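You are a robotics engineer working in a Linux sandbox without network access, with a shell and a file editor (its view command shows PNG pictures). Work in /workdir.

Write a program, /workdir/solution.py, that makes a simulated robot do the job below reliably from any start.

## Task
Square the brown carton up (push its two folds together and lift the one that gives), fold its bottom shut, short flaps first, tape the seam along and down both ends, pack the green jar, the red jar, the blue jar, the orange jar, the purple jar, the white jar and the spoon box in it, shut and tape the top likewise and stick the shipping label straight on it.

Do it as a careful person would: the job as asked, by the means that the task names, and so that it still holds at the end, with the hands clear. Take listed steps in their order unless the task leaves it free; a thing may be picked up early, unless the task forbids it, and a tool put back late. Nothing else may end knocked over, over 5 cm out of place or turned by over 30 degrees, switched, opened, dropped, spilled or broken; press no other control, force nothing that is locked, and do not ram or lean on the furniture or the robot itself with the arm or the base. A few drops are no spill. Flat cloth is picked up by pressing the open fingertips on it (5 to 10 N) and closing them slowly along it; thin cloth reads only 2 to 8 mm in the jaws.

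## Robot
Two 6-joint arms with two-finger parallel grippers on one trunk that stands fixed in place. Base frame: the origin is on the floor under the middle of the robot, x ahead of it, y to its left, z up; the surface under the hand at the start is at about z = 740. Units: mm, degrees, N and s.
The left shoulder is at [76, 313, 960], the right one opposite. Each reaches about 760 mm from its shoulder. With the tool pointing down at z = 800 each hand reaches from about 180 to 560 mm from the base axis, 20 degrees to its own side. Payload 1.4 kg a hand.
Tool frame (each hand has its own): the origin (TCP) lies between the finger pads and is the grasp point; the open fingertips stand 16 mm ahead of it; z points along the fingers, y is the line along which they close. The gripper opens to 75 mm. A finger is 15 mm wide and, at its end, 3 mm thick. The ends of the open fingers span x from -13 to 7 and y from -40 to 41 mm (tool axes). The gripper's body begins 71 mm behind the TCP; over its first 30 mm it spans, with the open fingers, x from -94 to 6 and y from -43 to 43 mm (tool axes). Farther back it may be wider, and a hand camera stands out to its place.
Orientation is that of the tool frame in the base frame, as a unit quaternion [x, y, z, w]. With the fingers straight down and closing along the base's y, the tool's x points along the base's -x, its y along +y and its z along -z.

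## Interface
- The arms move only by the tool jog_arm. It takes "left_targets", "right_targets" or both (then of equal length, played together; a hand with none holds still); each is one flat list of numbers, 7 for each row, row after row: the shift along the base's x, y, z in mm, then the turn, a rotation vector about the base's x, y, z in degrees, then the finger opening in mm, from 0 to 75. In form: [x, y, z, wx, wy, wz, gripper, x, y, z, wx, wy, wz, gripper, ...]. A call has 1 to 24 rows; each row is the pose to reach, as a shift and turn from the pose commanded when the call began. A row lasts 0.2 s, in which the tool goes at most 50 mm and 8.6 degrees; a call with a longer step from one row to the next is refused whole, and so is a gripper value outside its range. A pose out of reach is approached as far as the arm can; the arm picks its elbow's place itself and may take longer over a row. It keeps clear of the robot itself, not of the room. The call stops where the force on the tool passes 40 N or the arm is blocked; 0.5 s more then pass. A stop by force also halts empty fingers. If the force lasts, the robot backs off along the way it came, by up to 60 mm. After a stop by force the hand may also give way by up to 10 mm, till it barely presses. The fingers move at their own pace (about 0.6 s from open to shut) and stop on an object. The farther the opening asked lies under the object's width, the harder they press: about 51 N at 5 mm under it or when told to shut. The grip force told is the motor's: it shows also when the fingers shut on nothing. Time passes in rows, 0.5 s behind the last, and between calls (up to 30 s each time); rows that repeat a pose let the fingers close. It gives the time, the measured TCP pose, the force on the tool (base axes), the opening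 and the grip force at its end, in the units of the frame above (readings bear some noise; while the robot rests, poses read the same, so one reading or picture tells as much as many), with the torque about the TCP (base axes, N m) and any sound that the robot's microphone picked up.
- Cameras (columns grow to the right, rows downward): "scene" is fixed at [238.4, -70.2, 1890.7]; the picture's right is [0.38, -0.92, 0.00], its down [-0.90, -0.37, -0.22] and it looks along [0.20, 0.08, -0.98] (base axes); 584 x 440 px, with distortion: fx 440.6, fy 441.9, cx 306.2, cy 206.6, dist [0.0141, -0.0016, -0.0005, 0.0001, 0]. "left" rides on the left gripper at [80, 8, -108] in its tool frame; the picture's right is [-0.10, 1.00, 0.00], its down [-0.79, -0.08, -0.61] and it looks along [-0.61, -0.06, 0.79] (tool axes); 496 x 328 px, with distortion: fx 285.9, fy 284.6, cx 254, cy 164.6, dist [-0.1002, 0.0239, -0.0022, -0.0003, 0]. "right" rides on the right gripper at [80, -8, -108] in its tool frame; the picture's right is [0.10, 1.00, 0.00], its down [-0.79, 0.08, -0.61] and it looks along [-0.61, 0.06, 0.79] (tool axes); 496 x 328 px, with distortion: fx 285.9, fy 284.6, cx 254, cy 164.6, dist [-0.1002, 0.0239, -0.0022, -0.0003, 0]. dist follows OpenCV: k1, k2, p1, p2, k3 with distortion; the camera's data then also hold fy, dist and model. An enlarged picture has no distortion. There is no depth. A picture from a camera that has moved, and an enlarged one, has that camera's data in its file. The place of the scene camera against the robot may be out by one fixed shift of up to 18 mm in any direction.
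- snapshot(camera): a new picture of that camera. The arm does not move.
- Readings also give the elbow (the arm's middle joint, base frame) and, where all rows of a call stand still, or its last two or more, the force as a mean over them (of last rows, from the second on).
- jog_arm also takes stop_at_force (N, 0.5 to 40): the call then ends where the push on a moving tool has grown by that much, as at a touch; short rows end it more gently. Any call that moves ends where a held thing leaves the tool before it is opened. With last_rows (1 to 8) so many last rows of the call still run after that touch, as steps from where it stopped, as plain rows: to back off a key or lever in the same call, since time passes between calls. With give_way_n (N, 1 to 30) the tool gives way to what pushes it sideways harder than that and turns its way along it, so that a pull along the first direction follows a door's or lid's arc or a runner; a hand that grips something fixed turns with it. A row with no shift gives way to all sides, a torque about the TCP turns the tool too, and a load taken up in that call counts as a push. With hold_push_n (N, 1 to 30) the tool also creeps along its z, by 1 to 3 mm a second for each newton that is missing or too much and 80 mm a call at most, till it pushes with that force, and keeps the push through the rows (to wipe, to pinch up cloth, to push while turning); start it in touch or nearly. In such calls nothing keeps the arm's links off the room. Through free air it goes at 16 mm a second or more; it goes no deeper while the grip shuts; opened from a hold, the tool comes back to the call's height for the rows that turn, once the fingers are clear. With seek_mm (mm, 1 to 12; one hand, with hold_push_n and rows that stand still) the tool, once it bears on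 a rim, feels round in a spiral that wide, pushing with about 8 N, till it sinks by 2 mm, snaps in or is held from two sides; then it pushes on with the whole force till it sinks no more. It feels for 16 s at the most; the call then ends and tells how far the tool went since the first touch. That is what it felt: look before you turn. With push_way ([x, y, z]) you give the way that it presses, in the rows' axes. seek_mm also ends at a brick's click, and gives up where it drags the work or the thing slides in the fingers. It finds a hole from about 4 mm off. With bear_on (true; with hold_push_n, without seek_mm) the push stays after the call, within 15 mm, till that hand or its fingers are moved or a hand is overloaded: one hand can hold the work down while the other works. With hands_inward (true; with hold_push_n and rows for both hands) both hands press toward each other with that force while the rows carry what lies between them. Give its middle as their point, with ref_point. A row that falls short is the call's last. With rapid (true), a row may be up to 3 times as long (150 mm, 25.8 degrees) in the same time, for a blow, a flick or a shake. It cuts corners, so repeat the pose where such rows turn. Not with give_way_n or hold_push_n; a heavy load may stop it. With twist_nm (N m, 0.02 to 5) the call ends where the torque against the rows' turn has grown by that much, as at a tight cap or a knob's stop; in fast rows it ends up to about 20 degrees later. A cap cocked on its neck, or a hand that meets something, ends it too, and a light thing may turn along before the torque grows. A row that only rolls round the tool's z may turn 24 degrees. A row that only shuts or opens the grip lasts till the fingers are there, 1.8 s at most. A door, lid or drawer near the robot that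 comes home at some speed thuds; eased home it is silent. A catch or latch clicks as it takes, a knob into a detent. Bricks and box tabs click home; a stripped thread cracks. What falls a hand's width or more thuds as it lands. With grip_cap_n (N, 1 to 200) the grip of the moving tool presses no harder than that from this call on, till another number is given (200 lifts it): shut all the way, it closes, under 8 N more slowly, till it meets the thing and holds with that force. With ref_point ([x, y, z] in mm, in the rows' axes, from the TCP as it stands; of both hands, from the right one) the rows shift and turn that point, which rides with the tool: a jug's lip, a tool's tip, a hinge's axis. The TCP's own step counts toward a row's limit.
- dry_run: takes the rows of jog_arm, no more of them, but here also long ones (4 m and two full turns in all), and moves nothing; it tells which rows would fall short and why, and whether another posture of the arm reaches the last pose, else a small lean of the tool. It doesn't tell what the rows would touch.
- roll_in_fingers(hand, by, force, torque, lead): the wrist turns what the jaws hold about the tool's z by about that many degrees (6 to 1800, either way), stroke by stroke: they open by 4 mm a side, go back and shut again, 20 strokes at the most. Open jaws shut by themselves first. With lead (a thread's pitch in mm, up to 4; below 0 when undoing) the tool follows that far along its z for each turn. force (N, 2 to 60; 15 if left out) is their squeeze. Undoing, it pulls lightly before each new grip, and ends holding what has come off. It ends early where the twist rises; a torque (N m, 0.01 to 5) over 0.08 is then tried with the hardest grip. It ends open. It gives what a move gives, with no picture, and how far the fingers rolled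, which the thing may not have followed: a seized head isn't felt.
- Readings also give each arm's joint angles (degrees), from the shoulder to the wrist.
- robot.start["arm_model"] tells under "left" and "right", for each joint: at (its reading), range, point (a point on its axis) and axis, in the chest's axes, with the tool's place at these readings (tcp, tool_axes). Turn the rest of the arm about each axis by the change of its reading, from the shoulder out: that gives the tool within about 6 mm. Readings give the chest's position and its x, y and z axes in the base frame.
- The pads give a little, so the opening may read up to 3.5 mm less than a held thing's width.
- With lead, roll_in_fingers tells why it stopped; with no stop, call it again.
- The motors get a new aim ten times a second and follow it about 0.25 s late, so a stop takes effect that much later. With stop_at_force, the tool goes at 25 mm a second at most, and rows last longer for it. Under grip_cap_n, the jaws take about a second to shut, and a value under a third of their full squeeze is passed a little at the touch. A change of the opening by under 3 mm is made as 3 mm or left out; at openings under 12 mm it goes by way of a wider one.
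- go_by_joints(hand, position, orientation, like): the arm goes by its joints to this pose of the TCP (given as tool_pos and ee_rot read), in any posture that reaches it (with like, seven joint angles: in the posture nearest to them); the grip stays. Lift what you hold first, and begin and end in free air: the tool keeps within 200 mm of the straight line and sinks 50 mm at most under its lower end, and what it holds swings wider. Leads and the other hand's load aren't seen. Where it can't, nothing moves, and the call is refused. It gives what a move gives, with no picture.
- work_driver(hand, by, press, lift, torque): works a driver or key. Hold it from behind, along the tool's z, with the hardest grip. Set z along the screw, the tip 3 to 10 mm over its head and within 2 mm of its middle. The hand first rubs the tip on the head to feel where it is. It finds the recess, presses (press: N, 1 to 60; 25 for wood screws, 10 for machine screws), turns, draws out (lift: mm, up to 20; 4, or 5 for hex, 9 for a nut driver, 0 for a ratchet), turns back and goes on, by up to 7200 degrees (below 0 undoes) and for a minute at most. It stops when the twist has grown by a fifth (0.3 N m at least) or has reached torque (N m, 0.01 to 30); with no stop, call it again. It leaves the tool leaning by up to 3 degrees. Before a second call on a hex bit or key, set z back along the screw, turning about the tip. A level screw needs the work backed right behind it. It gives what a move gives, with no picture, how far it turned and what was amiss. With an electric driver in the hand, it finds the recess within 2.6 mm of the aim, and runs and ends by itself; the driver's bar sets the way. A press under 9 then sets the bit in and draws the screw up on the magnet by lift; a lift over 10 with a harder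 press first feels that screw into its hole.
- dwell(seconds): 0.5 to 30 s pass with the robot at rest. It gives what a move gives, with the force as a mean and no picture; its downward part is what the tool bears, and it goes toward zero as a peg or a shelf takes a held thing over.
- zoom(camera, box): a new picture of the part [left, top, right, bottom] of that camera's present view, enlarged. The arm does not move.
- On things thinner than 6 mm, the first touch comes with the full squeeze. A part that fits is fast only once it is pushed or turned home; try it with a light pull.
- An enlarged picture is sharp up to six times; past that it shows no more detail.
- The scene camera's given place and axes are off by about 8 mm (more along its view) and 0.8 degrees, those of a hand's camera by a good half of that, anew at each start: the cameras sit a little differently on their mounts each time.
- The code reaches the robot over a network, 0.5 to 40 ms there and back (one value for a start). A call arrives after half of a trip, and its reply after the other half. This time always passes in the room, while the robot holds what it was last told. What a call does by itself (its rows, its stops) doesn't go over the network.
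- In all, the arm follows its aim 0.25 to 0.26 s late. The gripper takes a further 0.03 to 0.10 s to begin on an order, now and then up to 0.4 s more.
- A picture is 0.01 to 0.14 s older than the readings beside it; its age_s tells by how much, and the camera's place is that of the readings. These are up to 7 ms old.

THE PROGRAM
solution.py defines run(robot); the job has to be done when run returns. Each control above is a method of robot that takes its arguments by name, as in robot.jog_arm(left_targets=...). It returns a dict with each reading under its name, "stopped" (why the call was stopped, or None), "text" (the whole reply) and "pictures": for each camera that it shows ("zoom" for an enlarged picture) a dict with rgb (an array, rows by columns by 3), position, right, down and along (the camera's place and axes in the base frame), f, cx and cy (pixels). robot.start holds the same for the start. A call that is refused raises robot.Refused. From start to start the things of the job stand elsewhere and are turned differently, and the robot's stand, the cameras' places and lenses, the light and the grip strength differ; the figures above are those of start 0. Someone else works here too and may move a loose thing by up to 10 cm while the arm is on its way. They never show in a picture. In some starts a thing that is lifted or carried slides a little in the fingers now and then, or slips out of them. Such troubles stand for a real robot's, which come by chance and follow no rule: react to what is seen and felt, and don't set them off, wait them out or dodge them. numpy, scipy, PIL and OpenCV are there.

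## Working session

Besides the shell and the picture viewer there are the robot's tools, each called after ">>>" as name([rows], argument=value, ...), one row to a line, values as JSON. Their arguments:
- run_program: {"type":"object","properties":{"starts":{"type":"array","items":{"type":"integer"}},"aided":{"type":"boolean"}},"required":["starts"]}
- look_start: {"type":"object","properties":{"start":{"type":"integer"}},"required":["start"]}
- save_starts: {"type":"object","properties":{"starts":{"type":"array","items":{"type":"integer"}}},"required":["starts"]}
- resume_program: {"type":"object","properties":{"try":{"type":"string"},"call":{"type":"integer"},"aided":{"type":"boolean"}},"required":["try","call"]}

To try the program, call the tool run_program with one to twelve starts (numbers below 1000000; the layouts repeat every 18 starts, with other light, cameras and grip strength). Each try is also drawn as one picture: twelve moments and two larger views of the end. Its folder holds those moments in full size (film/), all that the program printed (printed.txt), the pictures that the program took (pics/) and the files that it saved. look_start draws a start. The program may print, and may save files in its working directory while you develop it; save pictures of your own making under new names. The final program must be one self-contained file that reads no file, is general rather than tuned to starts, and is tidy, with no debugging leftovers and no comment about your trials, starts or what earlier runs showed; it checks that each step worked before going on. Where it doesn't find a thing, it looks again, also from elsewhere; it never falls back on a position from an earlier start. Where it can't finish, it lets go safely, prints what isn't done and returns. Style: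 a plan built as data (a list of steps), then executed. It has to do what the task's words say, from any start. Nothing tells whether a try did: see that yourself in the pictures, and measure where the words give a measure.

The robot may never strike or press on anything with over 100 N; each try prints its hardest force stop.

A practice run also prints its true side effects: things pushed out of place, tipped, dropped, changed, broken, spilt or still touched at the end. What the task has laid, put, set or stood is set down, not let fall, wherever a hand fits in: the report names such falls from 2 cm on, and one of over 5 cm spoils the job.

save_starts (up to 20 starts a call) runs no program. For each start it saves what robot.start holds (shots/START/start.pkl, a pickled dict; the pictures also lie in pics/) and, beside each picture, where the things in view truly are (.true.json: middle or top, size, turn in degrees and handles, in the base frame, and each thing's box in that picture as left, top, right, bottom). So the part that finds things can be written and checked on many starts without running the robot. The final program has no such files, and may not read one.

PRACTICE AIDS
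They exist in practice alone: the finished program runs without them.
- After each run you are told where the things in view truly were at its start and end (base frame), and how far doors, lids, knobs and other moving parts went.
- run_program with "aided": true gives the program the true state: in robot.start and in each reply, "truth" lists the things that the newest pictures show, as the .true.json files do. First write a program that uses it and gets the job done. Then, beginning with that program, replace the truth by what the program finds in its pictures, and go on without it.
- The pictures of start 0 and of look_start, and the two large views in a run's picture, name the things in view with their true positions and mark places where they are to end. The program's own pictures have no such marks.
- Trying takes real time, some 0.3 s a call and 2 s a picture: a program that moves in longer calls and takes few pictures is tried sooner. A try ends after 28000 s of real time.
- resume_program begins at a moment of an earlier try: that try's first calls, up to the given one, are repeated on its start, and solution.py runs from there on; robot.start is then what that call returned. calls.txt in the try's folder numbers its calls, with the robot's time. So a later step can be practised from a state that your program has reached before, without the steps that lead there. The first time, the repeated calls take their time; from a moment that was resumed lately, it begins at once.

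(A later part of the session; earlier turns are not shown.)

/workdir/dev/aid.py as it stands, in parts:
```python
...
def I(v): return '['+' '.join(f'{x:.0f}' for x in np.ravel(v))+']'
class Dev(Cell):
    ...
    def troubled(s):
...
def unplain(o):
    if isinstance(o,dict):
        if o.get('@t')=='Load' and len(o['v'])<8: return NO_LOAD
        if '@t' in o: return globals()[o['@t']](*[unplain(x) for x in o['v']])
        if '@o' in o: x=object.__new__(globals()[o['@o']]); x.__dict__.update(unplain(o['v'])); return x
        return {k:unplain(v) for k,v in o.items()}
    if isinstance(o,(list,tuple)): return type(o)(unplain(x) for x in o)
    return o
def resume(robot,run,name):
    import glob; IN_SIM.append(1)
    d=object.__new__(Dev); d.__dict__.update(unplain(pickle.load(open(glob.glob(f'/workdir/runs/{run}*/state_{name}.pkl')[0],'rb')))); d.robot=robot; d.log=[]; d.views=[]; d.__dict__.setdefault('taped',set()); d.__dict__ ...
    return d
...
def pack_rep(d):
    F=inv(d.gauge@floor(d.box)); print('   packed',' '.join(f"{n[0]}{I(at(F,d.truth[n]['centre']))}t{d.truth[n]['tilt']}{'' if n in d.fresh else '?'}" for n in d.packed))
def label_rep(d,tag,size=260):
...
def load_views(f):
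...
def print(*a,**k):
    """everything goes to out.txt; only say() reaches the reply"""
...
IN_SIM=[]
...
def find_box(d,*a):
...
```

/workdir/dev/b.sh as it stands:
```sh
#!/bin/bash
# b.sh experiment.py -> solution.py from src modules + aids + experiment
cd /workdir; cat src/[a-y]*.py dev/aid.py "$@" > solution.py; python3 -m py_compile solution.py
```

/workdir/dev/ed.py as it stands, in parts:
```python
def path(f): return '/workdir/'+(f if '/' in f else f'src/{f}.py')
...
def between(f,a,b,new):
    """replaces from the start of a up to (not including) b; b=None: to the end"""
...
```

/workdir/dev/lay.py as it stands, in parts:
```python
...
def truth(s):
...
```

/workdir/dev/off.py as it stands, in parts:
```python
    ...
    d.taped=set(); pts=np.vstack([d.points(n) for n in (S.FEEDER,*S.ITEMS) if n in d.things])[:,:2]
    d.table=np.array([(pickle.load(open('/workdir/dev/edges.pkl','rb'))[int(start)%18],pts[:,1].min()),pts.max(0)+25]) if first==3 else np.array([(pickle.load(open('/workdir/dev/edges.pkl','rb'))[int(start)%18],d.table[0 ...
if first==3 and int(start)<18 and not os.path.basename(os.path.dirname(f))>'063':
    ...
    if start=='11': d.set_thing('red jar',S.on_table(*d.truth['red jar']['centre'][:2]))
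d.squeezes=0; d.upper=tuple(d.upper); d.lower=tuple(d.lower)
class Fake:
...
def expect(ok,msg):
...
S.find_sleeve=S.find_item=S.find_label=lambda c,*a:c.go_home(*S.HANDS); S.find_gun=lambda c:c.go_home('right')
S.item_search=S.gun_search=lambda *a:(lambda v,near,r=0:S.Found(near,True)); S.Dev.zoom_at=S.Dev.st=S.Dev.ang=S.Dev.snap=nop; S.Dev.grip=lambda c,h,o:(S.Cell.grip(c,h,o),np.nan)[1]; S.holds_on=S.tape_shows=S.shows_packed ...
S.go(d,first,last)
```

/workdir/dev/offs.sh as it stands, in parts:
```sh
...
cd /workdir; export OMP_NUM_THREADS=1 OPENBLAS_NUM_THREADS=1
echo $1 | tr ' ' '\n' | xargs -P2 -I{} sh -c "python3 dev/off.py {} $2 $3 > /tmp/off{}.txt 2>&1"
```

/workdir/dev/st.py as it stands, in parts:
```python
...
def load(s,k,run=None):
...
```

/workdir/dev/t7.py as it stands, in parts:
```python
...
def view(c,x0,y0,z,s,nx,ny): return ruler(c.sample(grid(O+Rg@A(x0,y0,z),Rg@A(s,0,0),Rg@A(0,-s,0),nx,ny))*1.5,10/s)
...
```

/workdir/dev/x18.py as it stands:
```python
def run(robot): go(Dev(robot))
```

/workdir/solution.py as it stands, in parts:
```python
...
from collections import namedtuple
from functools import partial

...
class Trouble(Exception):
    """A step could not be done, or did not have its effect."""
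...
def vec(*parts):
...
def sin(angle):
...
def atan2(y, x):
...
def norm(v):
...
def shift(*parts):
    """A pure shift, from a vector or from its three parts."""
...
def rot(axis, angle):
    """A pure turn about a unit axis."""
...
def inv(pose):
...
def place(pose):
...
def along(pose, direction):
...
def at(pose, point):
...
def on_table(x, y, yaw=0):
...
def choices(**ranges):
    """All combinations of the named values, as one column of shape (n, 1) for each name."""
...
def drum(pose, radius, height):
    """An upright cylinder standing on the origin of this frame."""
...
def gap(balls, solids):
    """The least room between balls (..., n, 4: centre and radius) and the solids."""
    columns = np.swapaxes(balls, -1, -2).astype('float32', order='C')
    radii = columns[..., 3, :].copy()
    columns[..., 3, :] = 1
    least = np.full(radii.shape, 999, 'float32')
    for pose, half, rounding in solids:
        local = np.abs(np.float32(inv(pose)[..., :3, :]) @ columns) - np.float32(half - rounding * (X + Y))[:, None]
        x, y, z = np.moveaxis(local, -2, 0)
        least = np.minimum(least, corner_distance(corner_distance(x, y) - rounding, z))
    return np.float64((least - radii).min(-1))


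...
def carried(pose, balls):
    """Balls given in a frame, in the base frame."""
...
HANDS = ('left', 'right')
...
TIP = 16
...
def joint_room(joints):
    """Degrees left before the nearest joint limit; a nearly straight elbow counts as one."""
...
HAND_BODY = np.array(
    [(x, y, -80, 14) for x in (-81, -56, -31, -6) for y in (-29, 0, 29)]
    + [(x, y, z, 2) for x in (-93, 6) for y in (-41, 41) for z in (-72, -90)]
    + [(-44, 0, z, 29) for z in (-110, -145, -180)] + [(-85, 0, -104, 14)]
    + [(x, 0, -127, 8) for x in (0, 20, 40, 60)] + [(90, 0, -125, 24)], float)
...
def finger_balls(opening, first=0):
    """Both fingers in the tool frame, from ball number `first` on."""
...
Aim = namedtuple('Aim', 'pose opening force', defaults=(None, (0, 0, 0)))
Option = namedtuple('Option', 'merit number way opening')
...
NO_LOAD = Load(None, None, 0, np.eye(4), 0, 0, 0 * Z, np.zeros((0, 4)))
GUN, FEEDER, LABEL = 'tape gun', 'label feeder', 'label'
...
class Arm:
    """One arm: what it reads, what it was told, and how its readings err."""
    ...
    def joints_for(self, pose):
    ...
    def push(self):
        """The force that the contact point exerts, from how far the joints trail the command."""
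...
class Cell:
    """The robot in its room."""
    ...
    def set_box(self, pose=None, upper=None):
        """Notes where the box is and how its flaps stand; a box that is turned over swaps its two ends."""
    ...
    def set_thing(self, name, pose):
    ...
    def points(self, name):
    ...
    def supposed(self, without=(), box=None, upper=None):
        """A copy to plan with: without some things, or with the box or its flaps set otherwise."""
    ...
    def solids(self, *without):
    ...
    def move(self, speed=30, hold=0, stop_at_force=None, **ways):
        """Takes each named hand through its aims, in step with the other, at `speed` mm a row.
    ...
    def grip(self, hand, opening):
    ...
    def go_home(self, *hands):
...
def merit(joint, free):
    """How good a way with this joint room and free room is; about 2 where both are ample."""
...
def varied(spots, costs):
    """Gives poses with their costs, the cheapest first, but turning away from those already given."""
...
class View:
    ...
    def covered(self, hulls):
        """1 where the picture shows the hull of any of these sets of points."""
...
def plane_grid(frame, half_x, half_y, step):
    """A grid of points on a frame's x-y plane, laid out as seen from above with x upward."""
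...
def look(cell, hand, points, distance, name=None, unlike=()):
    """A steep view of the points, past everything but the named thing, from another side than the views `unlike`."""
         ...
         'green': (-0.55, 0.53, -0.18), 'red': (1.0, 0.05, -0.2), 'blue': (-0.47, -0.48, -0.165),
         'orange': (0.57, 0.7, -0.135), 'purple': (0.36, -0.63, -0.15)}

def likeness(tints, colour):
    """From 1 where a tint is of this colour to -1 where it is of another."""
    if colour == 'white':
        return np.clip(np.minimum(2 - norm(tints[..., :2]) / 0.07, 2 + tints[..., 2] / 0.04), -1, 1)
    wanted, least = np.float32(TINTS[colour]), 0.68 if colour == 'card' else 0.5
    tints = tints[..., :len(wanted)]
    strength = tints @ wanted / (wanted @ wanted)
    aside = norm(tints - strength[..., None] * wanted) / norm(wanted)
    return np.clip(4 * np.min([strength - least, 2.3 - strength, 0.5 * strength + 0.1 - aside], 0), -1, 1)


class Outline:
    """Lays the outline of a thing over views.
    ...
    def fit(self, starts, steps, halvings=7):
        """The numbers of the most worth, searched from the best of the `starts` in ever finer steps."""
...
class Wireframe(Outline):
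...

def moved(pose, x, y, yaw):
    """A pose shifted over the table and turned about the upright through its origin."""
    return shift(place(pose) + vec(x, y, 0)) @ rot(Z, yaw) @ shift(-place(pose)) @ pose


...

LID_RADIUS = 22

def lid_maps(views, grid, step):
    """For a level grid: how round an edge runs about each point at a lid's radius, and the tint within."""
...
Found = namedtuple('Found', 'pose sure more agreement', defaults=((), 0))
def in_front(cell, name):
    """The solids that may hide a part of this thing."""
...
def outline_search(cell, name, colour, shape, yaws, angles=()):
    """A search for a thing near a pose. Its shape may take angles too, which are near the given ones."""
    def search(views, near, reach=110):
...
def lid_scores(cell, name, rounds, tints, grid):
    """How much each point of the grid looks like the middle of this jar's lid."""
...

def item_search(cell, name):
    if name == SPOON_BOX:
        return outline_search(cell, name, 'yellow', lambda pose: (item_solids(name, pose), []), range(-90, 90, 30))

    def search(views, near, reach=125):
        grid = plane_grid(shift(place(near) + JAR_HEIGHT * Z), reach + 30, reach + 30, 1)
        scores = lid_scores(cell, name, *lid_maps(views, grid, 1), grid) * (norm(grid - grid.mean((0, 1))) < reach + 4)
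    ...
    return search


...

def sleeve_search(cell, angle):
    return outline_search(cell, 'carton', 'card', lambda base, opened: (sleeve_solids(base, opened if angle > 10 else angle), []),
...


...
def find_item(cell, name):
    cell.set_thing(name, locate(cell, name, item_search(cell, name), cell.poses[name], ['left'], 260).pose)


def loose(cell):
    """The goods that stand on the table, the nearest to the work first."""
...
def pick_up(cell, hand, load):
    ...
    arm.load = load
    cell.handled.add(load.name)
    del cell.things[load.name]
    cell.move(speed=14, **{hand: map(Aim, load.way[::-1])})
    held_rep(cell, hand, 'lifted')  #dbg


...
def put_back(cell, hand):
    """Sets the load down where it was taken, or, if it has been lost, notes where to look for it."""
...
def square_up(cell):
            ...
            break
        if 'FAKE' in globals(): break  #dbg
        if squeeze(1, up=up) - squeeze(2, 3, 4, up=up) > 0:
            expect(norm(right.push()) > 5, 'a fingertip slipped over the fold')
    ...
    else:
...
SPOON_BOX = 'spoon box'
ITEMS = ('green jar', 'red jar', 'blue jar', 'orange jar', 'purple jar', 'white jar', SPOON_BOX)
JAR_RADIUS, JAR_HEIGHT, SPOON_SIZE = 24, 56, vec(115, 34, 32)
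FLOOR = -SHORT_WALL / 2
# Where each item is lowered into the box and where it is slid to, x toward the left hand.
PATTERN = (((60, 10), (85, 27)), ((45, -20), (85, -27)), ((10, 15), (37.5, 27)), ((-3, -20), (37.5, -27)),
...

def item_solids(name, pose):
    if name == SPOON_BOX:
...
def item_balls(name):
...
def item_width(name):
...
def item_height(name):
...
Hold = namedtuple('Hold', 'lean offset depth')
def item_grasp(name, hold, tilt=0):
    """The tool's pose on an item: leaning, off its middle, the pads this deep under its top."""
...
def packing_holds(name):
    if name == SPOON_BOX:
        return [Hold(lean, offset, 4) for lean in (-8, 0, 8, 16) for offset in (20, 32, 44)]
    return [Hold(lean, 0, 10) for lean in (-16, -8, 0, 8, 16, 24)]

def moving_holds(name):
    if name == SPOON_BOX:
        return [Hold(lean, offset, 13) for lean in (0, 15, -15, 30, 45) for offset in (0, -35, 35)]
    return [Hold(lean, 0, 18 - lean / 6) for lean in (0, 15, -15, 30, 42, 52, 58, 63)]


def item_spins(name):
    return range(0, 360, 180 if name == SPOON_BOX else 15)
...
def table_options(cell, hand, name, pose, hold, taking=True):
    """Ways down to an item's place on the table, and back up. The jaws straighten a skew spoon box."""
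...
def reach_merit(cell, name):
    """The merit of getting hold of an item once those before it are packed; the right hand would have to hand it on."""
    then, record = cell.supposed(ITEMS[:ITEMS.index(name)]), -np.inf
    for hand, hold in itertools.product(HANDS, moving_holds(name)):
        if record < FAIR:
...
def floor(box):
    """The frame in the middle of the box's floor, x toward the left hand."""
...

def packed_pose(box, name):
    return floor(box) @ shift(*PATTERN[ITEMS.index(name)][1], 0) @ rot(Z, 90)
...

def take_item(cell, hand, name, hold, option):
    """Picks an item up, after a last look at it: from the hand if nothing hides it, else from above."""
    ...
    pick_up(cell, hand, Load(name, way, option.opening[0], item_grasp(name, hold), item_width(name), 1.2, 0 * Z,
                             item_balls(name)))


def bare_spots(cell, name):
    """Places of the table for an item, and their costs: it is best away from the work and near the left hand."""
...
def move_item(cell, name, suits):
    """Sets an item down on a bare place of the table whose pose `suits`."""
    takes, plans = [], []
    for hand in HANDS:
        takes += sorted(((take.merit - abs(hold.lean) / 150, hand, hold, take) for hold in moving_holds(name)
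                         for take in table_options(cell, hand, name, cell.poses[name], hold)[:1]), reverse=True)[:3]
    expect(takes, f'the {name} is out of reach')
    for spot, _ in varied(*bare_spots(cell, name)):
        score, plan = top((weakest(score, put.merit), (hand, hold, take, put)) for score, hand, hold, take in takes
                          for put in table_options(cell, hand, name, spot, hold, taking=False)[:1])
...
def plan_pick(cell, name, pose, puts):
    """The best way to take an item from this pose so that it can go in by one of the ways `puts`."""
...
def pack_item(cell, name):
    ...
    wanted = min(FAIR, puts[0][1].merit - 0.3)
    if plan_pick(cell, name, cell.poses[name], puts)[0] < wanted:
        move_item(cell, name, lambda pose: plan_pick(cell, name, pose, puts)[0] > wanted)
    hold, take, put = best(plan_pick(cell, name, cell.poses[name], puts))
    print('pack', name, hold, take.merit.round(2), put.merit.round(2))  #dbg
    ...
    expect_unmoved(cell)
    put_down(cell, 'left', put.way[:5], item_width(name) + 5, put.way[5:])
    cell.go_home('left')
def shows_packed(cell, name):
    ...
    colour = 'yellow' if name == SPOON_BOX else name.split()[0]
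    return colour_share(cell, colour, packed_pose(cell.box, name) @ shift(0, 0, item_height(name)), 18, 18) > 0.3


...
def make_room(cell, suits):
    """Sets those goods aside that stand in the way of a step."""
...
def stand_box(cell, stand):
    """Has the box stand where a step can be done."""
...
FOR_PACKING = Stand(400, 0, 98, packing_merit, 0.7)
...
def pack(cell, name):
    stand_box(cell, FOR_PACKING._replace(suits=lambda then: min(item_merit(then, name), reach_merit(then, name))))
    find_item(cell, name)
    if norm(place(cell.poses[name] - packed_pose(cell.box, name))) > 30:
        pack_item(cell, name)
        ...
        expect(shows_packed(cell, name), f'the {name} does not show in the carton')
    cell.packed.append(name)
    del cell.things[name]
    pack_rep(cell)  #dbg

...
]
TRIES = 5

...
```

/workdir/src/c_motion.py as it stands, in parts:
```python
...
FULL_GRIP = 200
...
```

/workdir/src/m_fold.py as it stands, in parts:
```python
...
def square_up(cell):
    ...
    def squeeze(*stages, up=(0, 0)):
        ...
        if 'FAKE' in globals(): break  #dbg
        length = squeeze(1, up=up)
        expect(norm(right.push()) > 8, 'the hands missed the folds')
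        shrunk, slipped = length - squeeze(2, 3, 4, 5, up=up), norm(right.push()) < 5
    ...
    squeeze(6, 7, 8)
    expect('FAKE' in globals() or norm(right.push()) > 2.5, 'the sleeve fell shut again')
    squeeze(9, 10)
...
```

```bash
cd /workdir; cat > /tmp/e.py <<'E'
import sys; sys.path.insert(0,'/workdir/dev'); from ed import *
sub('m_fold',"expect('FAKE' in globals() or norm(right.push()) > 2.5,","expect(norm(right.push()) > 2.3,")
sub('m_fold',"        if 'FAKE' in globals(): break  #dbg\n","")
sub('dev/off.py',"d.squeezes=0;","d.squeezes=[]; d.lost=set(); d.packed=d.packed or {}; S.Arm.push=lambda a:9*S.Y; S.follow_packed=lambda c:None;")
sub('dev/off.py',"lambda c,h,o:(S.Cell.grip(c,h,o),np.nan)","lambda c,h,o,f=None:(S.Cell.grip(c,h,o),np.nan)")
sub('dev/aid.py',"d.__dict__.setdefault('squeezes',0);","d.squeezes=d.squeezes or [] if not isinstance(d.squeezes,int) else []; d.__dict__.setdefault('lost',set()); d.packed=d.packed if isinstance(d.packed,dict) else {n:planned_seat(n) for n in d.packed};")
sub('dev/aid.py',"        if o.get('@t')=='Load' and len(o['v'])<8: return NO_LOAD\n","")
# ---- packing
between('o_pack',"# Where each item is lowered","def item_solids",'''SPOON_BOX_GRIP = 25
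# Where each item is lowered into the box and where it is pushed toward, x toward the left hand.
PATTERN = (((60, 10), (88, 27)), ((45, -20), (88, -27)), ((5, 15), (42, 27)), ((-5, -20), (42, -27)),
           ((-38, 15), (-7, 27)), ((-52, -20), (-7, -27)), ((-80, 0), (-67, 0)))


''')
sub('o_pack',"Hold(lean, offset, 4) for","Hold(lean, offset, 5) for")
sub('o_pack',"Hold(lean, 0, 18 - lean / 6) for lean in (0, 15, -15, 30, 42, 52, 58, 63)]","Hold(lean, 0, 18 - abs(lean) / 6) for lean in (0, 15, -15, 30, 42, -45, 52, 58, 63)]")
between('o_pack',"def packed_pose(box, name):","def take_item(",'''def planned_seat(name):
    """Where an item should come to stand on the box's floor, which is a little short of where it is pushed toward."""
    x, y = PATTERN[ITEMS.index(name)][1]
    return shift(x - 3.5, y, 0) @ rot(Z, 90)


def packed_pose(cell, name):
    return floor(cell.box) @ cell.packed.get(name, planned_seat(name))


def pack_options(cell, name, hold):
    """Ways for the left hand to lower an item into the box and slide it to its place, nudging its neighbours along."""
    c = choices(spin=item_spins(name), tilt=(0, -9, 9), back=(0, -8, 12, 25))
    (x, y), end = PATTERN[ITEMS.index(name)]
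    stops = np.array([(60, 0, 175), (x, y / 2, 100), (x, y, 50), (x, y, 6), (*end, 6),
                      (*end, 2 * (name == SPOON_BOX)), (*end, 30), (end[0], 0, 90), (60, 0, 150)])
    stops = stops + vec(-c.back * np.isin(range(9), (1, 2, 3)), 0, np.abs(c.tilt) / 3)
    poses = floor(cell.box) @ shift(stops) @ rot(Z, 90 + c.spin) @ item_grasp(name, hold, c.tilt)
    packed = ITEMS[:ITEMS.index(name)]
    inside = [solid for other in packed for solid in item_solids(other, packed_pose(cell, other))]
    nudged = [solid for other in packed for solid in item_solids(other, floor(cell.box) @ shift(3.5, 0, 0) @ planned_seat(other))]
    around = cell.solids('table', name, *packed)
    fingers = carried(poses, finger_balls(item_width(name)))
    own = carried(poses @ inv(item_grasp(name, hold)), item_balls(name))
    free = np.min([gap(carried(poses, HAND_BODY), around + inside).min(-1) + 3, gap(fingers, around).min(-1) + 5,
                   gap(fingers[:, 3], inside) + 3, gap(own[:, 2:4], around + inside).min(-1) + 1], 0)
    nudge = np.maximum(0, -np.minimum(gap(fingers[:, 5], nudged), 2 * gap(own[:, 5], nudged)))
    merits = merit(joint_room(cell.arms['left'].joints_for(poses)).min(-1), 2 * free) - nudge / 20
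    merits = merits - np.ravel(np.abs(c.tilt) / 25 + np.abs(c.back) / 100)
    return [Option(merits[n], n, poses[n], 0) for n in np.argsort(-merits)[:1] if np.isfinite(merits[n])]


''')
sub('o_pack',"""                             item_balls(name)))
""","""                             item_balls(name), SPOON_BOX_GRIP if name == SPOON_BOX else FULL_GRIP))
""")
sub('o_pack',"put.way[:5], item_width(name) + 5, put.way[5:])","put.way[:6], item_width(name) + 5, put.way[6:])")
sub('o_pack',"packed_pose(cell.box, name) @ shift(0, 0, item_height(name)), 18, 18) > 0.3\n","""packed_pose(cell, name) @ shift(0, 0, item_height(name)), 18, 18) > 0.3


def follow_packed(cell):
    \"\"\"Notes where in the box the last views show the jars.\"\"\"
    for name in set(cell.packed) - {SPOON_BOX}:
        found = [item_search(cell, name)([view], packed_pose(cell, name), 25) for view in cell.views]
        seats = [place(inv(floor(cell.box)) @ pose) for pose, sure, *_ in found if sure]
        if seats:
            cell.packed[name] = shift(np.mean(seats, 0))
""")
sub('q_steps',"""    stand_box(cell, FOR_PACKING._replace(""","""    make_room(cell, lambda then: reach_merit(then.supposed(['carton']), name))
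    stand_box(cell, FOR_PACKING._replace(""")
sub('q_steps',"packed_pose(cell.box, name))) > 30:","packed_pose(cell, name))) > 30:")
sub('q_steps',"""    cell.packed.append(name)
    del cell.things[name]
""","""    cell.packed[name] = planned_seat(name)
    del cell.things[name]
    follow_packed(cell)
""")
sub('dev/aid.py',"""for n in d.packed))""","""for n in d.packed),'seen',*[I(place(p)[:2]) for p in d.packed.values()])""")
# ---- finding
sub('g_find',"""'orange': (0.57, 0.7, -0.135), 'purple': (0.36, -0.63, -0.15)}""","""'orange': (0.57, 0.7, -0.135), 'purple': (0.36, -0.63, -0.15), 'sauce': (0.15, 0.38)}""")
sub('g_find',"""    \"\"\"From 1 where a tint is of this colour to -1 where it is of another.\"\"\"
""","""    \"\"\"From 1 where a tint is of this colour, or of one of these, to -1 where it is of another.\"\"\"
    if isinstance(colour, tuple):
        return np.max([likeness(tints, one) for one in colour], 0)
""")
sub('g_find',"""def moved(pose, x, y, yaw):""",'''class Marked(Outline):
    """Also lays the outline of a part of the thing over the patches of that part's own colour."""

    def __init__(self, part, *more):
        super().__init__(*more)
        self.part = part

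    def sums(self, numbers):
        return super().sums(numbers) + 2 * self.part.sums(numbers)


def moved(pose, x, y, yaw):''')
between('g_find',"def item_search(cell, name):","def sleeve_search(",'''def lid_search(cell, name, views, near, reach=125):
    """A search for a standing jar."""
    grid = plane_grid(shift(place(near) + (JAR_HEIGHT - JAR_RADIUS * (1 - near[2, 2])) * Z), reach + 30, reach + 30, 1)
    scores = lid_scores(cell, name, *lid_maps(views, grid, 1), grid) * (norm(grid - grid.mean((0, 1))) < reach + 4)
    pose = shift(grid.reshape(-1, 3)[scores.argmax()] - JAR_HEIGHT * Z)
    return Found(pose, scores.max() > 0.62, agreement=scores.max())


def fallen_search(cell, name, views, near, reach=125):
    """A search for a jar that has slipped out of a hand, and may lie on its side."""
    def jar(x, y, yaw, tilt):
        middle = vec(x, y, JAR_HEIGHT / 2 + (JAR_RADIUS - JAR_HEIGHT / 2) * sin(tilt))
        return on_table(*place(near)[:2]) @ shift(middle) @ rot(Z, yaw) @ rot(Y, tilt) @ shift(0, 0, -JAR_HEIGHT / 2)

    def above(low, *numbers):
        return [drum(jar(*numbers) @ shift(0, 0, low), JAR_RADIUS - 1, JAR_HEIGHT - low)], []

    standing, colour, masks = lid_search(cell, name, views, near, reach), name.split()[0], in_front(cell, name)
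    if standing.sure:
        return standing
    whole = Outline(views, ('sauce', colour), partial(above, 0), masks)
    marked = Marked(Outline(views, colour, partial(above, JAR_HEIGHT - LID_HEIGHT), masks),
                    views, ('sauce', colour), partial(above, 0), masks)
    middle = whole.fit(around(reach, 22, more=1), [12, 12, 0, 0], 2)
    upright, lying = (marked.fit(middle + around(8, 8, yaws, 1) + (0, 0, 0, tilt), [6, 6, tilt / 9, 0], 4)
                      for tilt, yaws in ((0, [0]), (90, range(0, 360, 30))))
    worths, area = marked.sums(np.array([upright, lying])), sum(view.covered(map(corners, above(0, *lying)[0])).sum() for view in views)
    print(f'<fallen {worths[0] / area:.2f} {worths[1] / area:.2f}>', end='')  #dbg
    if worths[1] > max(1.1 * worths[0], 0.45 * area):
        return Found(jar(*lying), True)
    return max(standing, Found(jar(*upright), False, agreement=worths[0] / (area + 1)), key=lambda found: found.agreement)


def item_search(cell, name):
    if name == SPOON_BOX:
        return outline_search(cell, name, 'yellow', lambda pose: (item_solids(name, pose), []), range(-90, 90, 30))
    return partial(fallen_search if name in cell.lost else lid_search, cell, name)


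def locate(cell, name, search, guess, hands, distance):
    """Looks for a thing where it should be, again from other sides, where something like it shows, and round about."""
    guesses = [moved(guess, x, y, 0) for x, y in ((0, 0), (0, 0), (130, 0), (0, -130), (-130, 0), (0, 130))]
    earlier, hints = [], []
    for _ in range(10):
        near, views = guesses.pop(0), []
        for hand in hands:
            views.append(look(cell, hand, at(near @ inv(guess), cell.points(name)), distance, name, unlike=views + earlier))
            if hands.count(hand) == 1 or len(views) == len(hands):
                cell.go_home(hand)
        found, earlier, cell.views = search(views, near), views, views
        if found.sure and norm(place(found.pose - near)) < distance / 5:
            return found
        if found.sure or found.agreement > 0.25 and sum(norm(place(found.pose - hint)) < 20 for hint in hints) < 2:
            hints.append(found.pose)
            guesses.insert(0, found.pose)
        guesses = guesses or [guess]
    raise Trouble(f'the {name} is not to be seen')


''')
sub('g_find',"LID_RADIUS = 22","LID_RADIUS, LID_HEIGHT = 22, 12")
sub('l_handle',"""    cell.handled.add(load.name)
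""","""    cell.handled.add(load.name)
    cell.lost.discard(load.name)
""")
# ---- after trouble
between('r_plan',"TRIES = 5","def run(robot)",'''TRIES = 6


def let_go(cell, keep=None):
    """After trouble: sets down what the hands hold, except the thing `keep`, and takes them out of the way."""
    for arm in cell.arms.values():
        arm.aim, arm.force, arm.contact = arm.pose, np.zeros(3), TIP * Z
    for hand, arm in cell.arms.items():
        opening = arm.opening if arm.load.name else max(arm.opening, 8)
        with suppress(Trouble):
            cell.move(speed=12, **{hand: [Aim(None, opening), Aim(shift(0, 0, 30) @ arm.aim @ shift(0, 0, -15))]})
    for hand in sorted(HANDS, key=lambda hand: bool(cell.arms[hand].load.name)):
        if cell.arms[hand].load.name not in (None, keep):
            put_back(cell, hand)
        cell.go_home(hand)


def start_over(cell):
    """After trouble: frees the hands, and looks again at the box and at the goods that were near them."""
    spots = np.array([place(arm.pose) for arm in cell.arms.values()])
    let_go(cell, keep=LABEL)
    if cell.box is not None:
        find_box(cell)
    for name in loose(cell):
        if norm(place(cell.poses[name]) - spots).min() < 150 and 'unknown' not in cell.things:
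            with suppress(Trouble):
                find_item(cell, name)


def attempt(cell, step):
    """Tries a step several times, and tells whether it worked."""
    for number in range(TRIES):
        try:
            if number:
                start_over(cell)
            step.action(cell, *step.arguments)
            return True
        except Exception as trouble:
            print(f'{step.name}: {trouble}')
            cell.troubled()  #dbg
    return False


''')
sub('a_geometry',"from functools import partial","from contextlib import suppress\nfrom functools import partial")
E
python3 /tmp/e.py; dev/b.sh dev/x18.py; cat > /tmp/fall.py <<'E'
import sys; sys.path.insert(0,'/workdir'); sys.path.insert(0,'/workdir/dev')
from solution import *
import solution as S, time
d=resume(None,'064_start51','9'); IN_SIM.clear(); d.lost={'green jar'}
V=[v for v in load_views('runs/064_start51/views.pkl') if 660<=v.n<=760]
for v in V:
    d.things=v.cell['things']; near=v.cell['poses']['green jar']; t0=time.time()
    f=item_search(d,'green jar')([v],near); c=at(d.gauge@f.pose,(0,0,28)); t=v.truth.get('green jar')
    print(v.n,getattr(v,'hand','scene'),f.sure,round(float(f.agreement),2),I(c),I(atan2(f.pose[1,2],f.pose[0,2])),I(f.pose[2,2]),t and (t['centre'],t['tilt'],t['yaw']),round(time.time()-t0,1))
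E
python3 /tmp/fall.py
```

```text
664 left True 0.98 [596 244 768] [0] [1] ([595.0, 242.0, 768.0], 0, -101.0) 0.1
668 left True 0.9 [597 245 768] [0] [1] ([595.0, 242.0, 768.0], 0, -101.0) 0.1
<fallen 0.00 0.00>680 scene False -0.0 [752 394 768] [0] [1] ([540.0, 277.0, 763.0], 91, -123.0) 0.2
<fallen nan nan>683 left False -0.0 [752 394 768] [0] [1] ([540.0, 277.0, 763.0], 91, -123.0) 0.2
<fallen 0.00 0.00>687 right False -0.0 [752 394 768] [0] [1] None 0.2
<fallen -0.28 0.59>691 left True 0.0 [540 275 764] [145] [0] ([540.0, 277.0, 763.0], 91, -123.0) 0.2
<fallen 0.52 0.88>695 left True 0.0 [535 272 764] [139] [0] ([540.0, 277.0, 763.0], 91, -123.0) 0.2
<fallen 0.00 0.08>699 left False -0.0 [752 394 768] [0] [1] ([540.0, 277.0, 763.0], 91, -123.0) 0.2
<fallen 0.09 0.09>703 left False 0.09 [547 301 768] [0] [1] ([540.0, 277.0, 763.0], 91, -123.0) 0.2
<fallen -0.12 0.52>707 left True 0.0 [539 263 764] [-118] [0] ([540.0, 277.0, 763.0], 91, -123.0) 0.2
<fallen 0.20 0.25>711 left False 0.2 [537 251 768] [0] [1] ([540.0, 277.0, 763.0], 91, -123.0) 0.2
<fallen 0.00 0.25>715 left False -0.0 [752 394 768] [0] [1] ([540.0, 277.0, 763.0], 91, -123.0) 0.2
<fallen 0.16 0.41>719 left False 0.16 [529 252 768] [0] [1] ([540.0, 277.0, 763.0], 91, -123.0) 0.2
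<fallen 0.00 0.00>726 scene False -0.0 [752 394 768] [0] [1] ([540.0, 277.0, 763.0], 91, -123.0) 0.2
<fallen nan nan>729 left False -0.0 [752 394 768] [0] [1] None 0.1
<fallen 0.00 0.00>733 right False -0.0 [752 394 768] [0] [1] None 0.1
<fallen -0.27 0.60>737 left True 0.0 [539 276 764] [144] [0] ([540.0, 277.0, 763.0], 91, -123.0) 0.2
<fallen 0.54 0.89>741 left True 0.0 [537 273 764] [141] [0] ([540.0, 277.0, 763.0], 91, -123.0) 0.2
<fallen 0.02 0.31>745 left False 0.02 [554 248 768] [0] [1] ([540.0, 277.0, 763.0], 91, -123.0) 0.2
<fallen 0.11 0.11>749 left False 0.11 [546 300 768] [0] [1] ([540.0, 277.0, 763.0], 91, -123.0) 0.2
<fallen -0.14 0.52>753 left True 0.0 [539 264 764] [-119] [0] ([540.0, 277.0, 763.0], 91, -123.0) 0.2
<fallen 0.20 0.26>757 left False 0.2 [538 250 768] [0] [1] ([540.0, 277.0, 763.0], 91, -123.0) 0.2/workdir/solution.py:1332: RuntimeWarning: invalid value encountered in scalar divide
  print(f'<fallen {worths[0] / area:.2f} {worths[1] / area:.2f}>', end='')  #dbg
```

```bash
cd /workdir; cat > /tmp/e.py <<'E'
import sys; sys.path.insert(0,'/workdir/dev'); from ed import *
sub('g_find',"""    cell.set_thing(name, locate(cell, name, item_search(cell, name), cell.poses[name], ['left'], 260).pose)""",
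"""    hands = ['left'] * (1 + (name in cell.lost))
    cell.set_thing(name, locate(cell, name, item_search(cell, name), cell.poses[name], hands, 260).pose)""")
between('g_find',"    worths, area = marked.sums","def item_search(",'''    area = 1 + sum(view.covered(map(corners, above(0, *lying)[0])).sum() for view in views)
    if_upright, if_lying = marked.sums(np.array([upright, lying])) / area
    print(f'<fallen {if_upright:.2f} {if_lying:.2f}>', end='')  #dbg
    if if_lying > 1.1 * if_upright and if_lying > standing.agreement:
        return Found(jar(*lying), if_lying > 0.52, agreement=if_lying)
    return standing if standing.agreement > if_upright else Found(jar(*upright), False, agreement=if_upright)


''')
E
python3 /tmp/e.py; dev/b.sh dev/x18.py; cat > /tmp/fall.py <<'E'
import sys; sys.path.insert(0,'/workdir'); sys.path.insert(0,'/workdir/dev')
from solution import *
import solution as S, time
d=resume(None,'064_start51','9'); IN_SIM.clear(); d.lost={'green jar'}
V=[v for v in load_views('runs/064_start51/views.pkl') if 690<=v.n<=720]
for v,w in list(itertools.combinations(V,2))[:18]:
    d.things=v.cell['things']; near=v.cell['poses']['green jar']; t0=time.time()
    f=item_search(d,'green jar')([v,w],near); c=at(d.gauge@f.pose,(0,0,28))
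    print(v.n,w.n,f.sure,round(float(f.agreement),2),I(c),I(atan2(f.pose[1,2],f.pose[0,2])),I(f.pose[2,2]))
d.poses=dict(V[0].cell['poses']); f=item_search(d,'green jar')(V[:2],near); d.set_thing('green jar',f.pose); d.set_box(V[0].cell['box'],V[0].cell['upper'])
for wo in ([],['purple jar'],loose(d)):
  c=d.supposed(wo); print(wo,reach_merit(c,'green jar'),[(hand[0],h.lean,round(o.merit,1)) for hand in HANDS for h in moving_holds('green jar') for o in table_options(c,hand,'green jar',f.pose,h)[:1]])
c=d.supposed(loose(d)); c.things.pop('clutter')
for yaw in range(0,360,30):
    P=on_table(450,300,yaw)@shift(0,0,24)@rot(Y,90); print(yaw,[(h.lean,round(o.merit,1)) for h in moving_holds('green jar') for o in table_options(c,'left','green jar',P,h)[:1]])
P=on_table(450,300); print([(h.lean,round(o.merit,1)) for h in moving_holds('green jar') for o in table_options(c,'left','green jar',P,h,False)[:1]])
E
python3 /tmp/fall.py | sed 's/np.float64//g'
```

```text
<fallen -0.19 0.73>691 695 True 0.73 [536 273 764] [140] [0]
<fallen -0.13 0.20>691 699 False 0.2 [540 276 764] [140] [0]
<fallen -0.17 0.34>691 703 False 0.34 [538 274 764] [142] [0]
<fallen -0.26 0.55>691 707 True 0.55 [539 275 764] [142] [0]
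<fallen -0.29 0.35>691 711 False 0.35 [539 261 764] [-104] [0]
<fallen -0.27 0.42>691 715 False 0.42 [539 275 764] [138] [0]
<fallen -0.24 0.36>691 719 False 0.36 [541 272 764] [165] [0]
<fallen 0.26 0.35>695 699 False 0.35 [535 272 764] [139] [0]
<fallen 0.32 0.54>695 703 True 0.54 [536 273 764] [140] [0]
<fallen 0.05 0.69>695 707 True 0.69 [537 273 764] [140] [0]
<fallen 0.24 0.61>695 711 True 0.61 [536 272 764] [145] [0]
<fallen 0.29 0.59>695 715 True 0.59 [536 275 764] [138] [0]
<fallen -0.08 0.51>695 719 False 0.51 [539 269 764] [151] [0]
<fallen 0.03 0.07>699 703 False 0.07 [533 269 764] [-123] [0]
<fallen -0.08 0.22>699 707 False 0.22 [536 264 764] [-115] [0]
<fallen 0.01 0.09>699 711 False 0.09 [530 251 764] [-101] [0]
<fallen 0.03 0.09>699 715 False 0.09 [534 285 764] [120] [0]
<fallen 0.05 0.16>699 719 False 0.16 [544 268 764] [-159] [0]
<fallen -0.19 0.73>[] -inf []
['purple jar'] -inf []
['blue jar', 'white jar', 'orange jar', 'purple jar', 'spoon box', 'red jar', 'green jar'] -inf []
0 []
30 []
60 [(63, (2.0))]
90 [(52, (2.1)), (58, (2.2)), (63, (2.2))]
120 [(-45, (2.2)), (52, (2.2)), (58, (2.2)), (63, (2.2))]
150 [(-45, (2.2))]
180 [(-45, (2.2))]
210 [(-45, (2.2))]
240 [(-45, (2.0)), (63, (2.1))]
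270 []
300 [(58, (1.7)), (63, (2.0))]
330 []
[(0, (2.2)), (15, (2.2)), (-15, (2.2)), (30, (2.2)), (42, (2.2)), (-45, (2.2)), (52, (2.2)), (58, (2.2)), (63, (1.4))]
```

```bash
cd /workdir; cat > /tmp/e.py <<'E'
import sys; sys.path.insert(0,'/workdir/dev'); from ed import *
between('o_pack',"def moving_holds(name):","def item_spins",'''def moving_holds(name, pose):
    if name == SPOON_BOX:
        return [Hold(lean, offset, 13) for lean in (0, 15, -15, 30, 45) for offset in (0, -35, 35)]
    if lies(pose):
        return [Hold(lean, 0, 12) for lean in (52, 58, 63, -45, 90, -90)]
    return [Hold(lean, 0, 18 - lean / 6) for lean in (0, 15, -15, 30, 42, 52, 58, 63)]


''')
sub('o_pack',"itertools.product(HANDS, moving_holds(name))","itertools.product(HANDS, moving_holds(name, cell.poses[name]))")
sub('o_pack',"""    \"\"\"Sets an item down on a bare place of the table whose pose `suits`.\"\"\"
    takes, plans = [], []
    for hand in HANDS:
        takes += sorted(((take.merit - abs(hold.lean) / 150, hand, hold, take) for hold in moving_holds(name)
                         for take in table_options(cell, hand, name, cell.poses[name], hold)[:1]), reverse=True)[:3]
    expect(takes, f'the {name} is out of reach')
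    for spot, _ in varied(*bare_spots(cell, name)):
""","""    \"\"\"Stands an item on a bare place of the table whose pose `suits`.

    A fallen jar that points the wrong way to be stood up is only laid down the right way round.
    \"\"\"
    pose, takes, plans, (spots, costs) = cell.poses[name], [], [], bare_spots(cell, name)
    for hand in HANDS:
        takes += sorted(((take.merit - abs(hold.lean) / 150, hand, hold, take) for hold in moving_holds(name, pose)
                         for take in table_options(cell, hand, name, pose, hold)[:1]), reverse=True)[:3]
    expect(takes, f'the {name} is out of reach')
    if all(abs(hold.lean) == 90 for _, _, hold, _ in takes):
        spots, suits = spots @ rot(Z, 120) @ shift(-JAR_HEIGHT / 2, 0, JAR_RADIUS) @ rot(Y, 90), lies
    for spot, _ in varied(spots, costs):
""")
sub('g_find',"""def lid_search(cell""",'''def lies(pose):
    return pose[2, 2] < 0.5


def may_lie(cell, name):
    return name in cell.lost or name in cell.poses and lies(cell.poses[name])


def lid_search(cell''')
sub('g_find',"fallen_search if name in cell.lost else","fallen_search if may_lie(cell, name) else")
sub('g_find',"(1 + (name in cell.lost))","(1 + may_lie(cell, name))")
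sub('o_pack',"""    if plan_pick(cell, name, cell.poses[name], puts)[0] < wanted:
        move_item(cell, name, lambda pose: plan_pick(cell, name, pose, puts)[0] > wanted)
""","""    for _ in range(1 + lies(cell.poses[name])):
        if plan_pick(cell, name, cell.poses[name], puts)[0] < wanted:
            move_item(cell, name, lambda pose: plan_pick(cell, name, pose, puts)[0] > wanted)
""")
E
python3 /tmp/e.py; dev/b.sh dev/x18.py; cat > /tmp/fall.py <<'E'
import sys; sys.path.insert(0,'/workdir'); sys.path.insert(0,'/workdir/dev')
from solution import *
import solution as S, time
d=resume(None,'064_start51','9'); IN_SIM.clear(); d.lost={'green jar'}
V=[v for v in load_views('runs/064_start51/views.pkl') if 690<=v.n<=720]; d.things=V[0].cell['things']; near=V[0].cell['poses']['green jar']
d.poses=dict(V[0].cell['poses']); f=item_search(d,'green jar')(V[:2],near); d.set_thing('green jar',f.pose); d.set_box(V[0].cell['box'],V[0].cell['upper'])
for wo in ([],['purple jar'],loose(d),['clutter']):
  c=d.supposed(wo); print(wo,reach_merit(c,'green jar'),[(hand[0],h.lean,round(o.merit,1)) for hand in HANDS for h in moving_holds('green jar',f.pose) for o in table_options(c,hand,'green jar',f.pose,h)[:1]])
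print([(I(place(s.pose)),I(s.half)) for s in d.things['clutter']])
c=d.supposed(loose(d)); c.things.pop('clutter')
for yaw in range(0,360,30):
    P=on_table(450,300,yaw)@shift(0,0,24)@rot(Y,90); print(yaw,[(h.lean,round(o.merit,1)) for h in moving_holds('green jar',P) for o in table_options(c,'left','green jar',P,h)[:1]])
E
python3 /tmp/fall.py | sed 's/np.float64//g'; sed -n 60,118p src/h_survey.py
```

```text
<fallen -0.19 0.73>[] -inf []
['purple jar'] 1.9622355876175126 [('l', -90, (1.0))]
['blue jar', 'white jar', 'orange jar', 'purple jar', 'spoon box', 'red jar', 'green jar'] 2.0 [('l', -90, (1.2))]
['clutter'] 2.0 [('l', -45, (1.4))]
[('[546 428 776]', '[150 112 36]')]
0 [(90, (2.2))]
30 [(90, (2.2))]
60 [(58, (0.6)), (63, (2.1)), (90, (2.2))]
90 [(52, (2.1)), (58, (2.2)), (63, (2.2)), (90, (2.2)), (-90, (2.2))]
120 [(52, (2.2)), (58, (2.2)), (63, (2.2)), (-45, (2.2)), (90, (2.2)), (-90, (2.2))]
150 [(-45, (2.2)), (-90, (2.2))]
180 [(-45, (2.2)), (-90, (2.2))]
210 [(-45, (2.2)), (-90, (2.2))]
240 [(58, (1.2)), (63, (2.1)), (-45, (2.0)), (90, (2.2)), (-90, (2.2))]
270 [(63, (1.1)), (90, (2.2)), (-90, (2.2))]
300 [(58, (1.8)), (63, (2.0)), (90, (2.2))]
330 [(90, (2.2))]
    cell.sleeve = on_table(390, 85)
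    fit_flat(cell, views, 200)
    foot = shift(flat_middle(cell) + BOARD_GUESS)
    cell.things['board'] = [board_solid(foot, 55)]
    board = foot @ rot(Y, -BOARD_LEAN) @ shift(BOARD_SIZE[0] / 2, 0, 0)
    for hand in HANDS:
        views += varied_views(cell, hand, [at(cell.sleeve, (10, -135, FLAT_HEIGHT))], 7)
        views += varied_views(cell, hand, at(board, vec(-30, vec(-90, 90), 0)), 6)
        cell.go_home(hand)
    scene = overview(cell)
    grids = plane_grid(shift(flat_middle(cell) + FLAT_HEIGHT * Z), 180, 240, 0.8), plane_grid(board, 200, 300, 0.8)
    sightings = match_up([*views, scene], grids)
    errors, points, misses = adjust(views, sightings)
    expect(len(points) > 100 and np.median(misses) < 0.5, 'the pictures do not agree with each other')
    correct(cell, views, errors)
    fit_flat(cell, views[:11], 66)
    cell.things['board'] = [board_solid(fit_board(foot, points[sightings.plane == 1]))]
    x, y, _ = at(inv(cell.sleeve), points).T
    on_carton = (sightings.plane == 0) & (np.abs(x) < LONG_WALL / 2) & (np.abs(y + SHORT) < LONG / 2)
    cell.survey = Survey(views, scene, sightings, on_carton)
    settle(cell)


def settle(cell, touches=()):
    """Works out the errors of the arms and the fixed camera, and with them the carton's and the board's places."""
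    views, scene, sightings, on_carton = cell.survey
    errors, points, _ = adjust(views, sightings, on_carton, touches)
    correct(cell, views, errors)
    own = sightings.view == len(views)
    cell.scene_error = scene_error(scene, sightings.ray[own], points[sightings.point[own]])
    expect(fit_flat(cell, views[:11], 22), 'the flat carton is not to be seen')
    cell.flat = cell.sleeve
    cell.board = fit_board(shift(flat_middle(cell) + BOARD_GUESS), points[sightings.plane == 1])
    cell.things['board'] = [board_solid(cell.board)]


def map_clutter(cell, views):
    """Blocks round whatever else stands on the goods' side of the table."""
    grid = plane_grid(shift(flat_middle(cell) + vec(120, 440, 55)), 260, 300, 5)
    odd = seen = 0
    for view in views:
        free = view.clear * (1 - grown(view.covered(map(corners, cell.solids('table', 'unknown'))), 4))
        weight = view.sample(free, grid) * unit(place(view.pose) - grid)[..., 2] ** 4
        odd, seen = odd + weight * (norm(view.sample(view.tints(), grid)[..., :2]) > 0.15), seen + weight
    patches, count = ndimage.label(ndimage.binary_opening(odd > 0.6 * seen + 0.05, iterations=2))
    spans = [(points.min(0), points.max(0)) for number in range(count) if len(points := grid[patches == number + 1]) > 120]
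    return [block(np.eye(4), (*low[:2] - 5, TABLE), (*high[:2] + 5, TABLE + HIGHEST_THING - 8)) for low, high in spans]


def near_edge(cell, views):
    """How far ahead the table begins: the line across it along which most views show an edge."""
    ahead = np.arange(140, flat_middle(cell)[0] - 70, 2)
    lines = vec(ahead[:, None], np.arange(-400, 501, 30), TABLE)
    borne, in_sight = 0, 300
    for view in views:
        bare = 1 - grown(view.covered(map(corners, cell.solids('table', 'unknown', 'board'))), 3)
        support, lengths = view.trace(view.edges() * bare[..., None], lines)
        borne, in_sight = borne + (support * lengths).sum(-1), in_sight + lengths.sum(-1)
    return ahead[(borne / in_sight).argmax()]
```

```bash
cd /workdir; cat dev/offs.sh dev/offr.sh; dev/offs.sh "19 27 30 24 25 26 20 23" ; dev/offr.sh "19 27 30 24 25 26 20 23"
```

```text
#!/bin/bash
# offs.sh "starts" [first [last]] -> /tmp/offN.txt
cd /workdir; export OMP_NUM_THREADS=1 OPENBLAS_NUM_THREADS=1
echo $1 | tr ' ' '\n' | xargs -P2 -I{} sh -c "python3 dev/off.py {} $2 $3 > /tmp/off{}.txt 2>&1"
#!/bin/bash
for s in $1; do echo -n "$s: "; grep -h "^==\|^stand\|^move\|FAIL\|^done\|CRASH\|Error" /tmp/off$s.txt | sed 's/^== \([0-9]*\).*/@\1/; s/^stand /s/; s/^move \([a-z]*\).*/M\1/' | tr '\n' ' ' | sed 's/\(@[0-9]* \)*\(@[0-9]* \)/\2/g; s/s-inf /s/g' | cut -c1-400; tail -1 /tmp/off$s.txt | sed 's/memory//'; done
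19: @3 FAILED 3 square the carton up ['the sleeve did not open'] 
 125 cpu 9
27: @3 FAILED 3 square the carton up ['the sleeve did not open'] 
 115 cpu 4
30: @3 FAILED 3 square the carton up ['the sleeve did not open'] 
 115 cpu 4
24: @3 FAILED 3 square the carton up ['stopped in row 4 (left hand): the force on the tool passed i', 'stopped in row 4 (left hand): the force on the tool passed i', 'stopped in row 4 (left hand): the force on the tool passed i', 'the sleeve did not open'] 
 115 cpu 2
25: @3 Mblue FAILED 3 square the carton up ['the sleeve did not open'] 
 118 cpu 4
26: @3 FAILED 3 square the carton up ['the sleeve did not open'] 
 115 cpu 2
20: @3 FAILED 3 square the carton up ['the sleeve did not open'] 
 115 cpu 2
23: @3 FAILED 3 square the carton up ['the sleeve did not open'] 
 115 cpu 2
```

```bash
cd /workdir; cat > /tmp/e.py <<'E'
import sys; sys.path.insert(0,'/workdir/dev'); from ed import *
sub('m_fold',"        length = squeeze(1, up=up)\n","        if 'FAKE' in globals(): break  #dbg\n        length = squeeze(1, up=up)\n")
E
python3 /tmp/e.py; dev/b.sh dev/x18.py; time dev/offs.sh "19 27 30 24 25 26 20 23 34 51 33 39" ; dev/offr.sh "19 27 30 24 25 26 20 23 34 51 33 39"; grep -h "^pack .*Hold" /tmp/off{19,27,34,33}.txt | cut -c6-90
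```

```text
Still running in the background as job /tmp/bash_jobs.1000/178a9001df4e (pid 17221).
```

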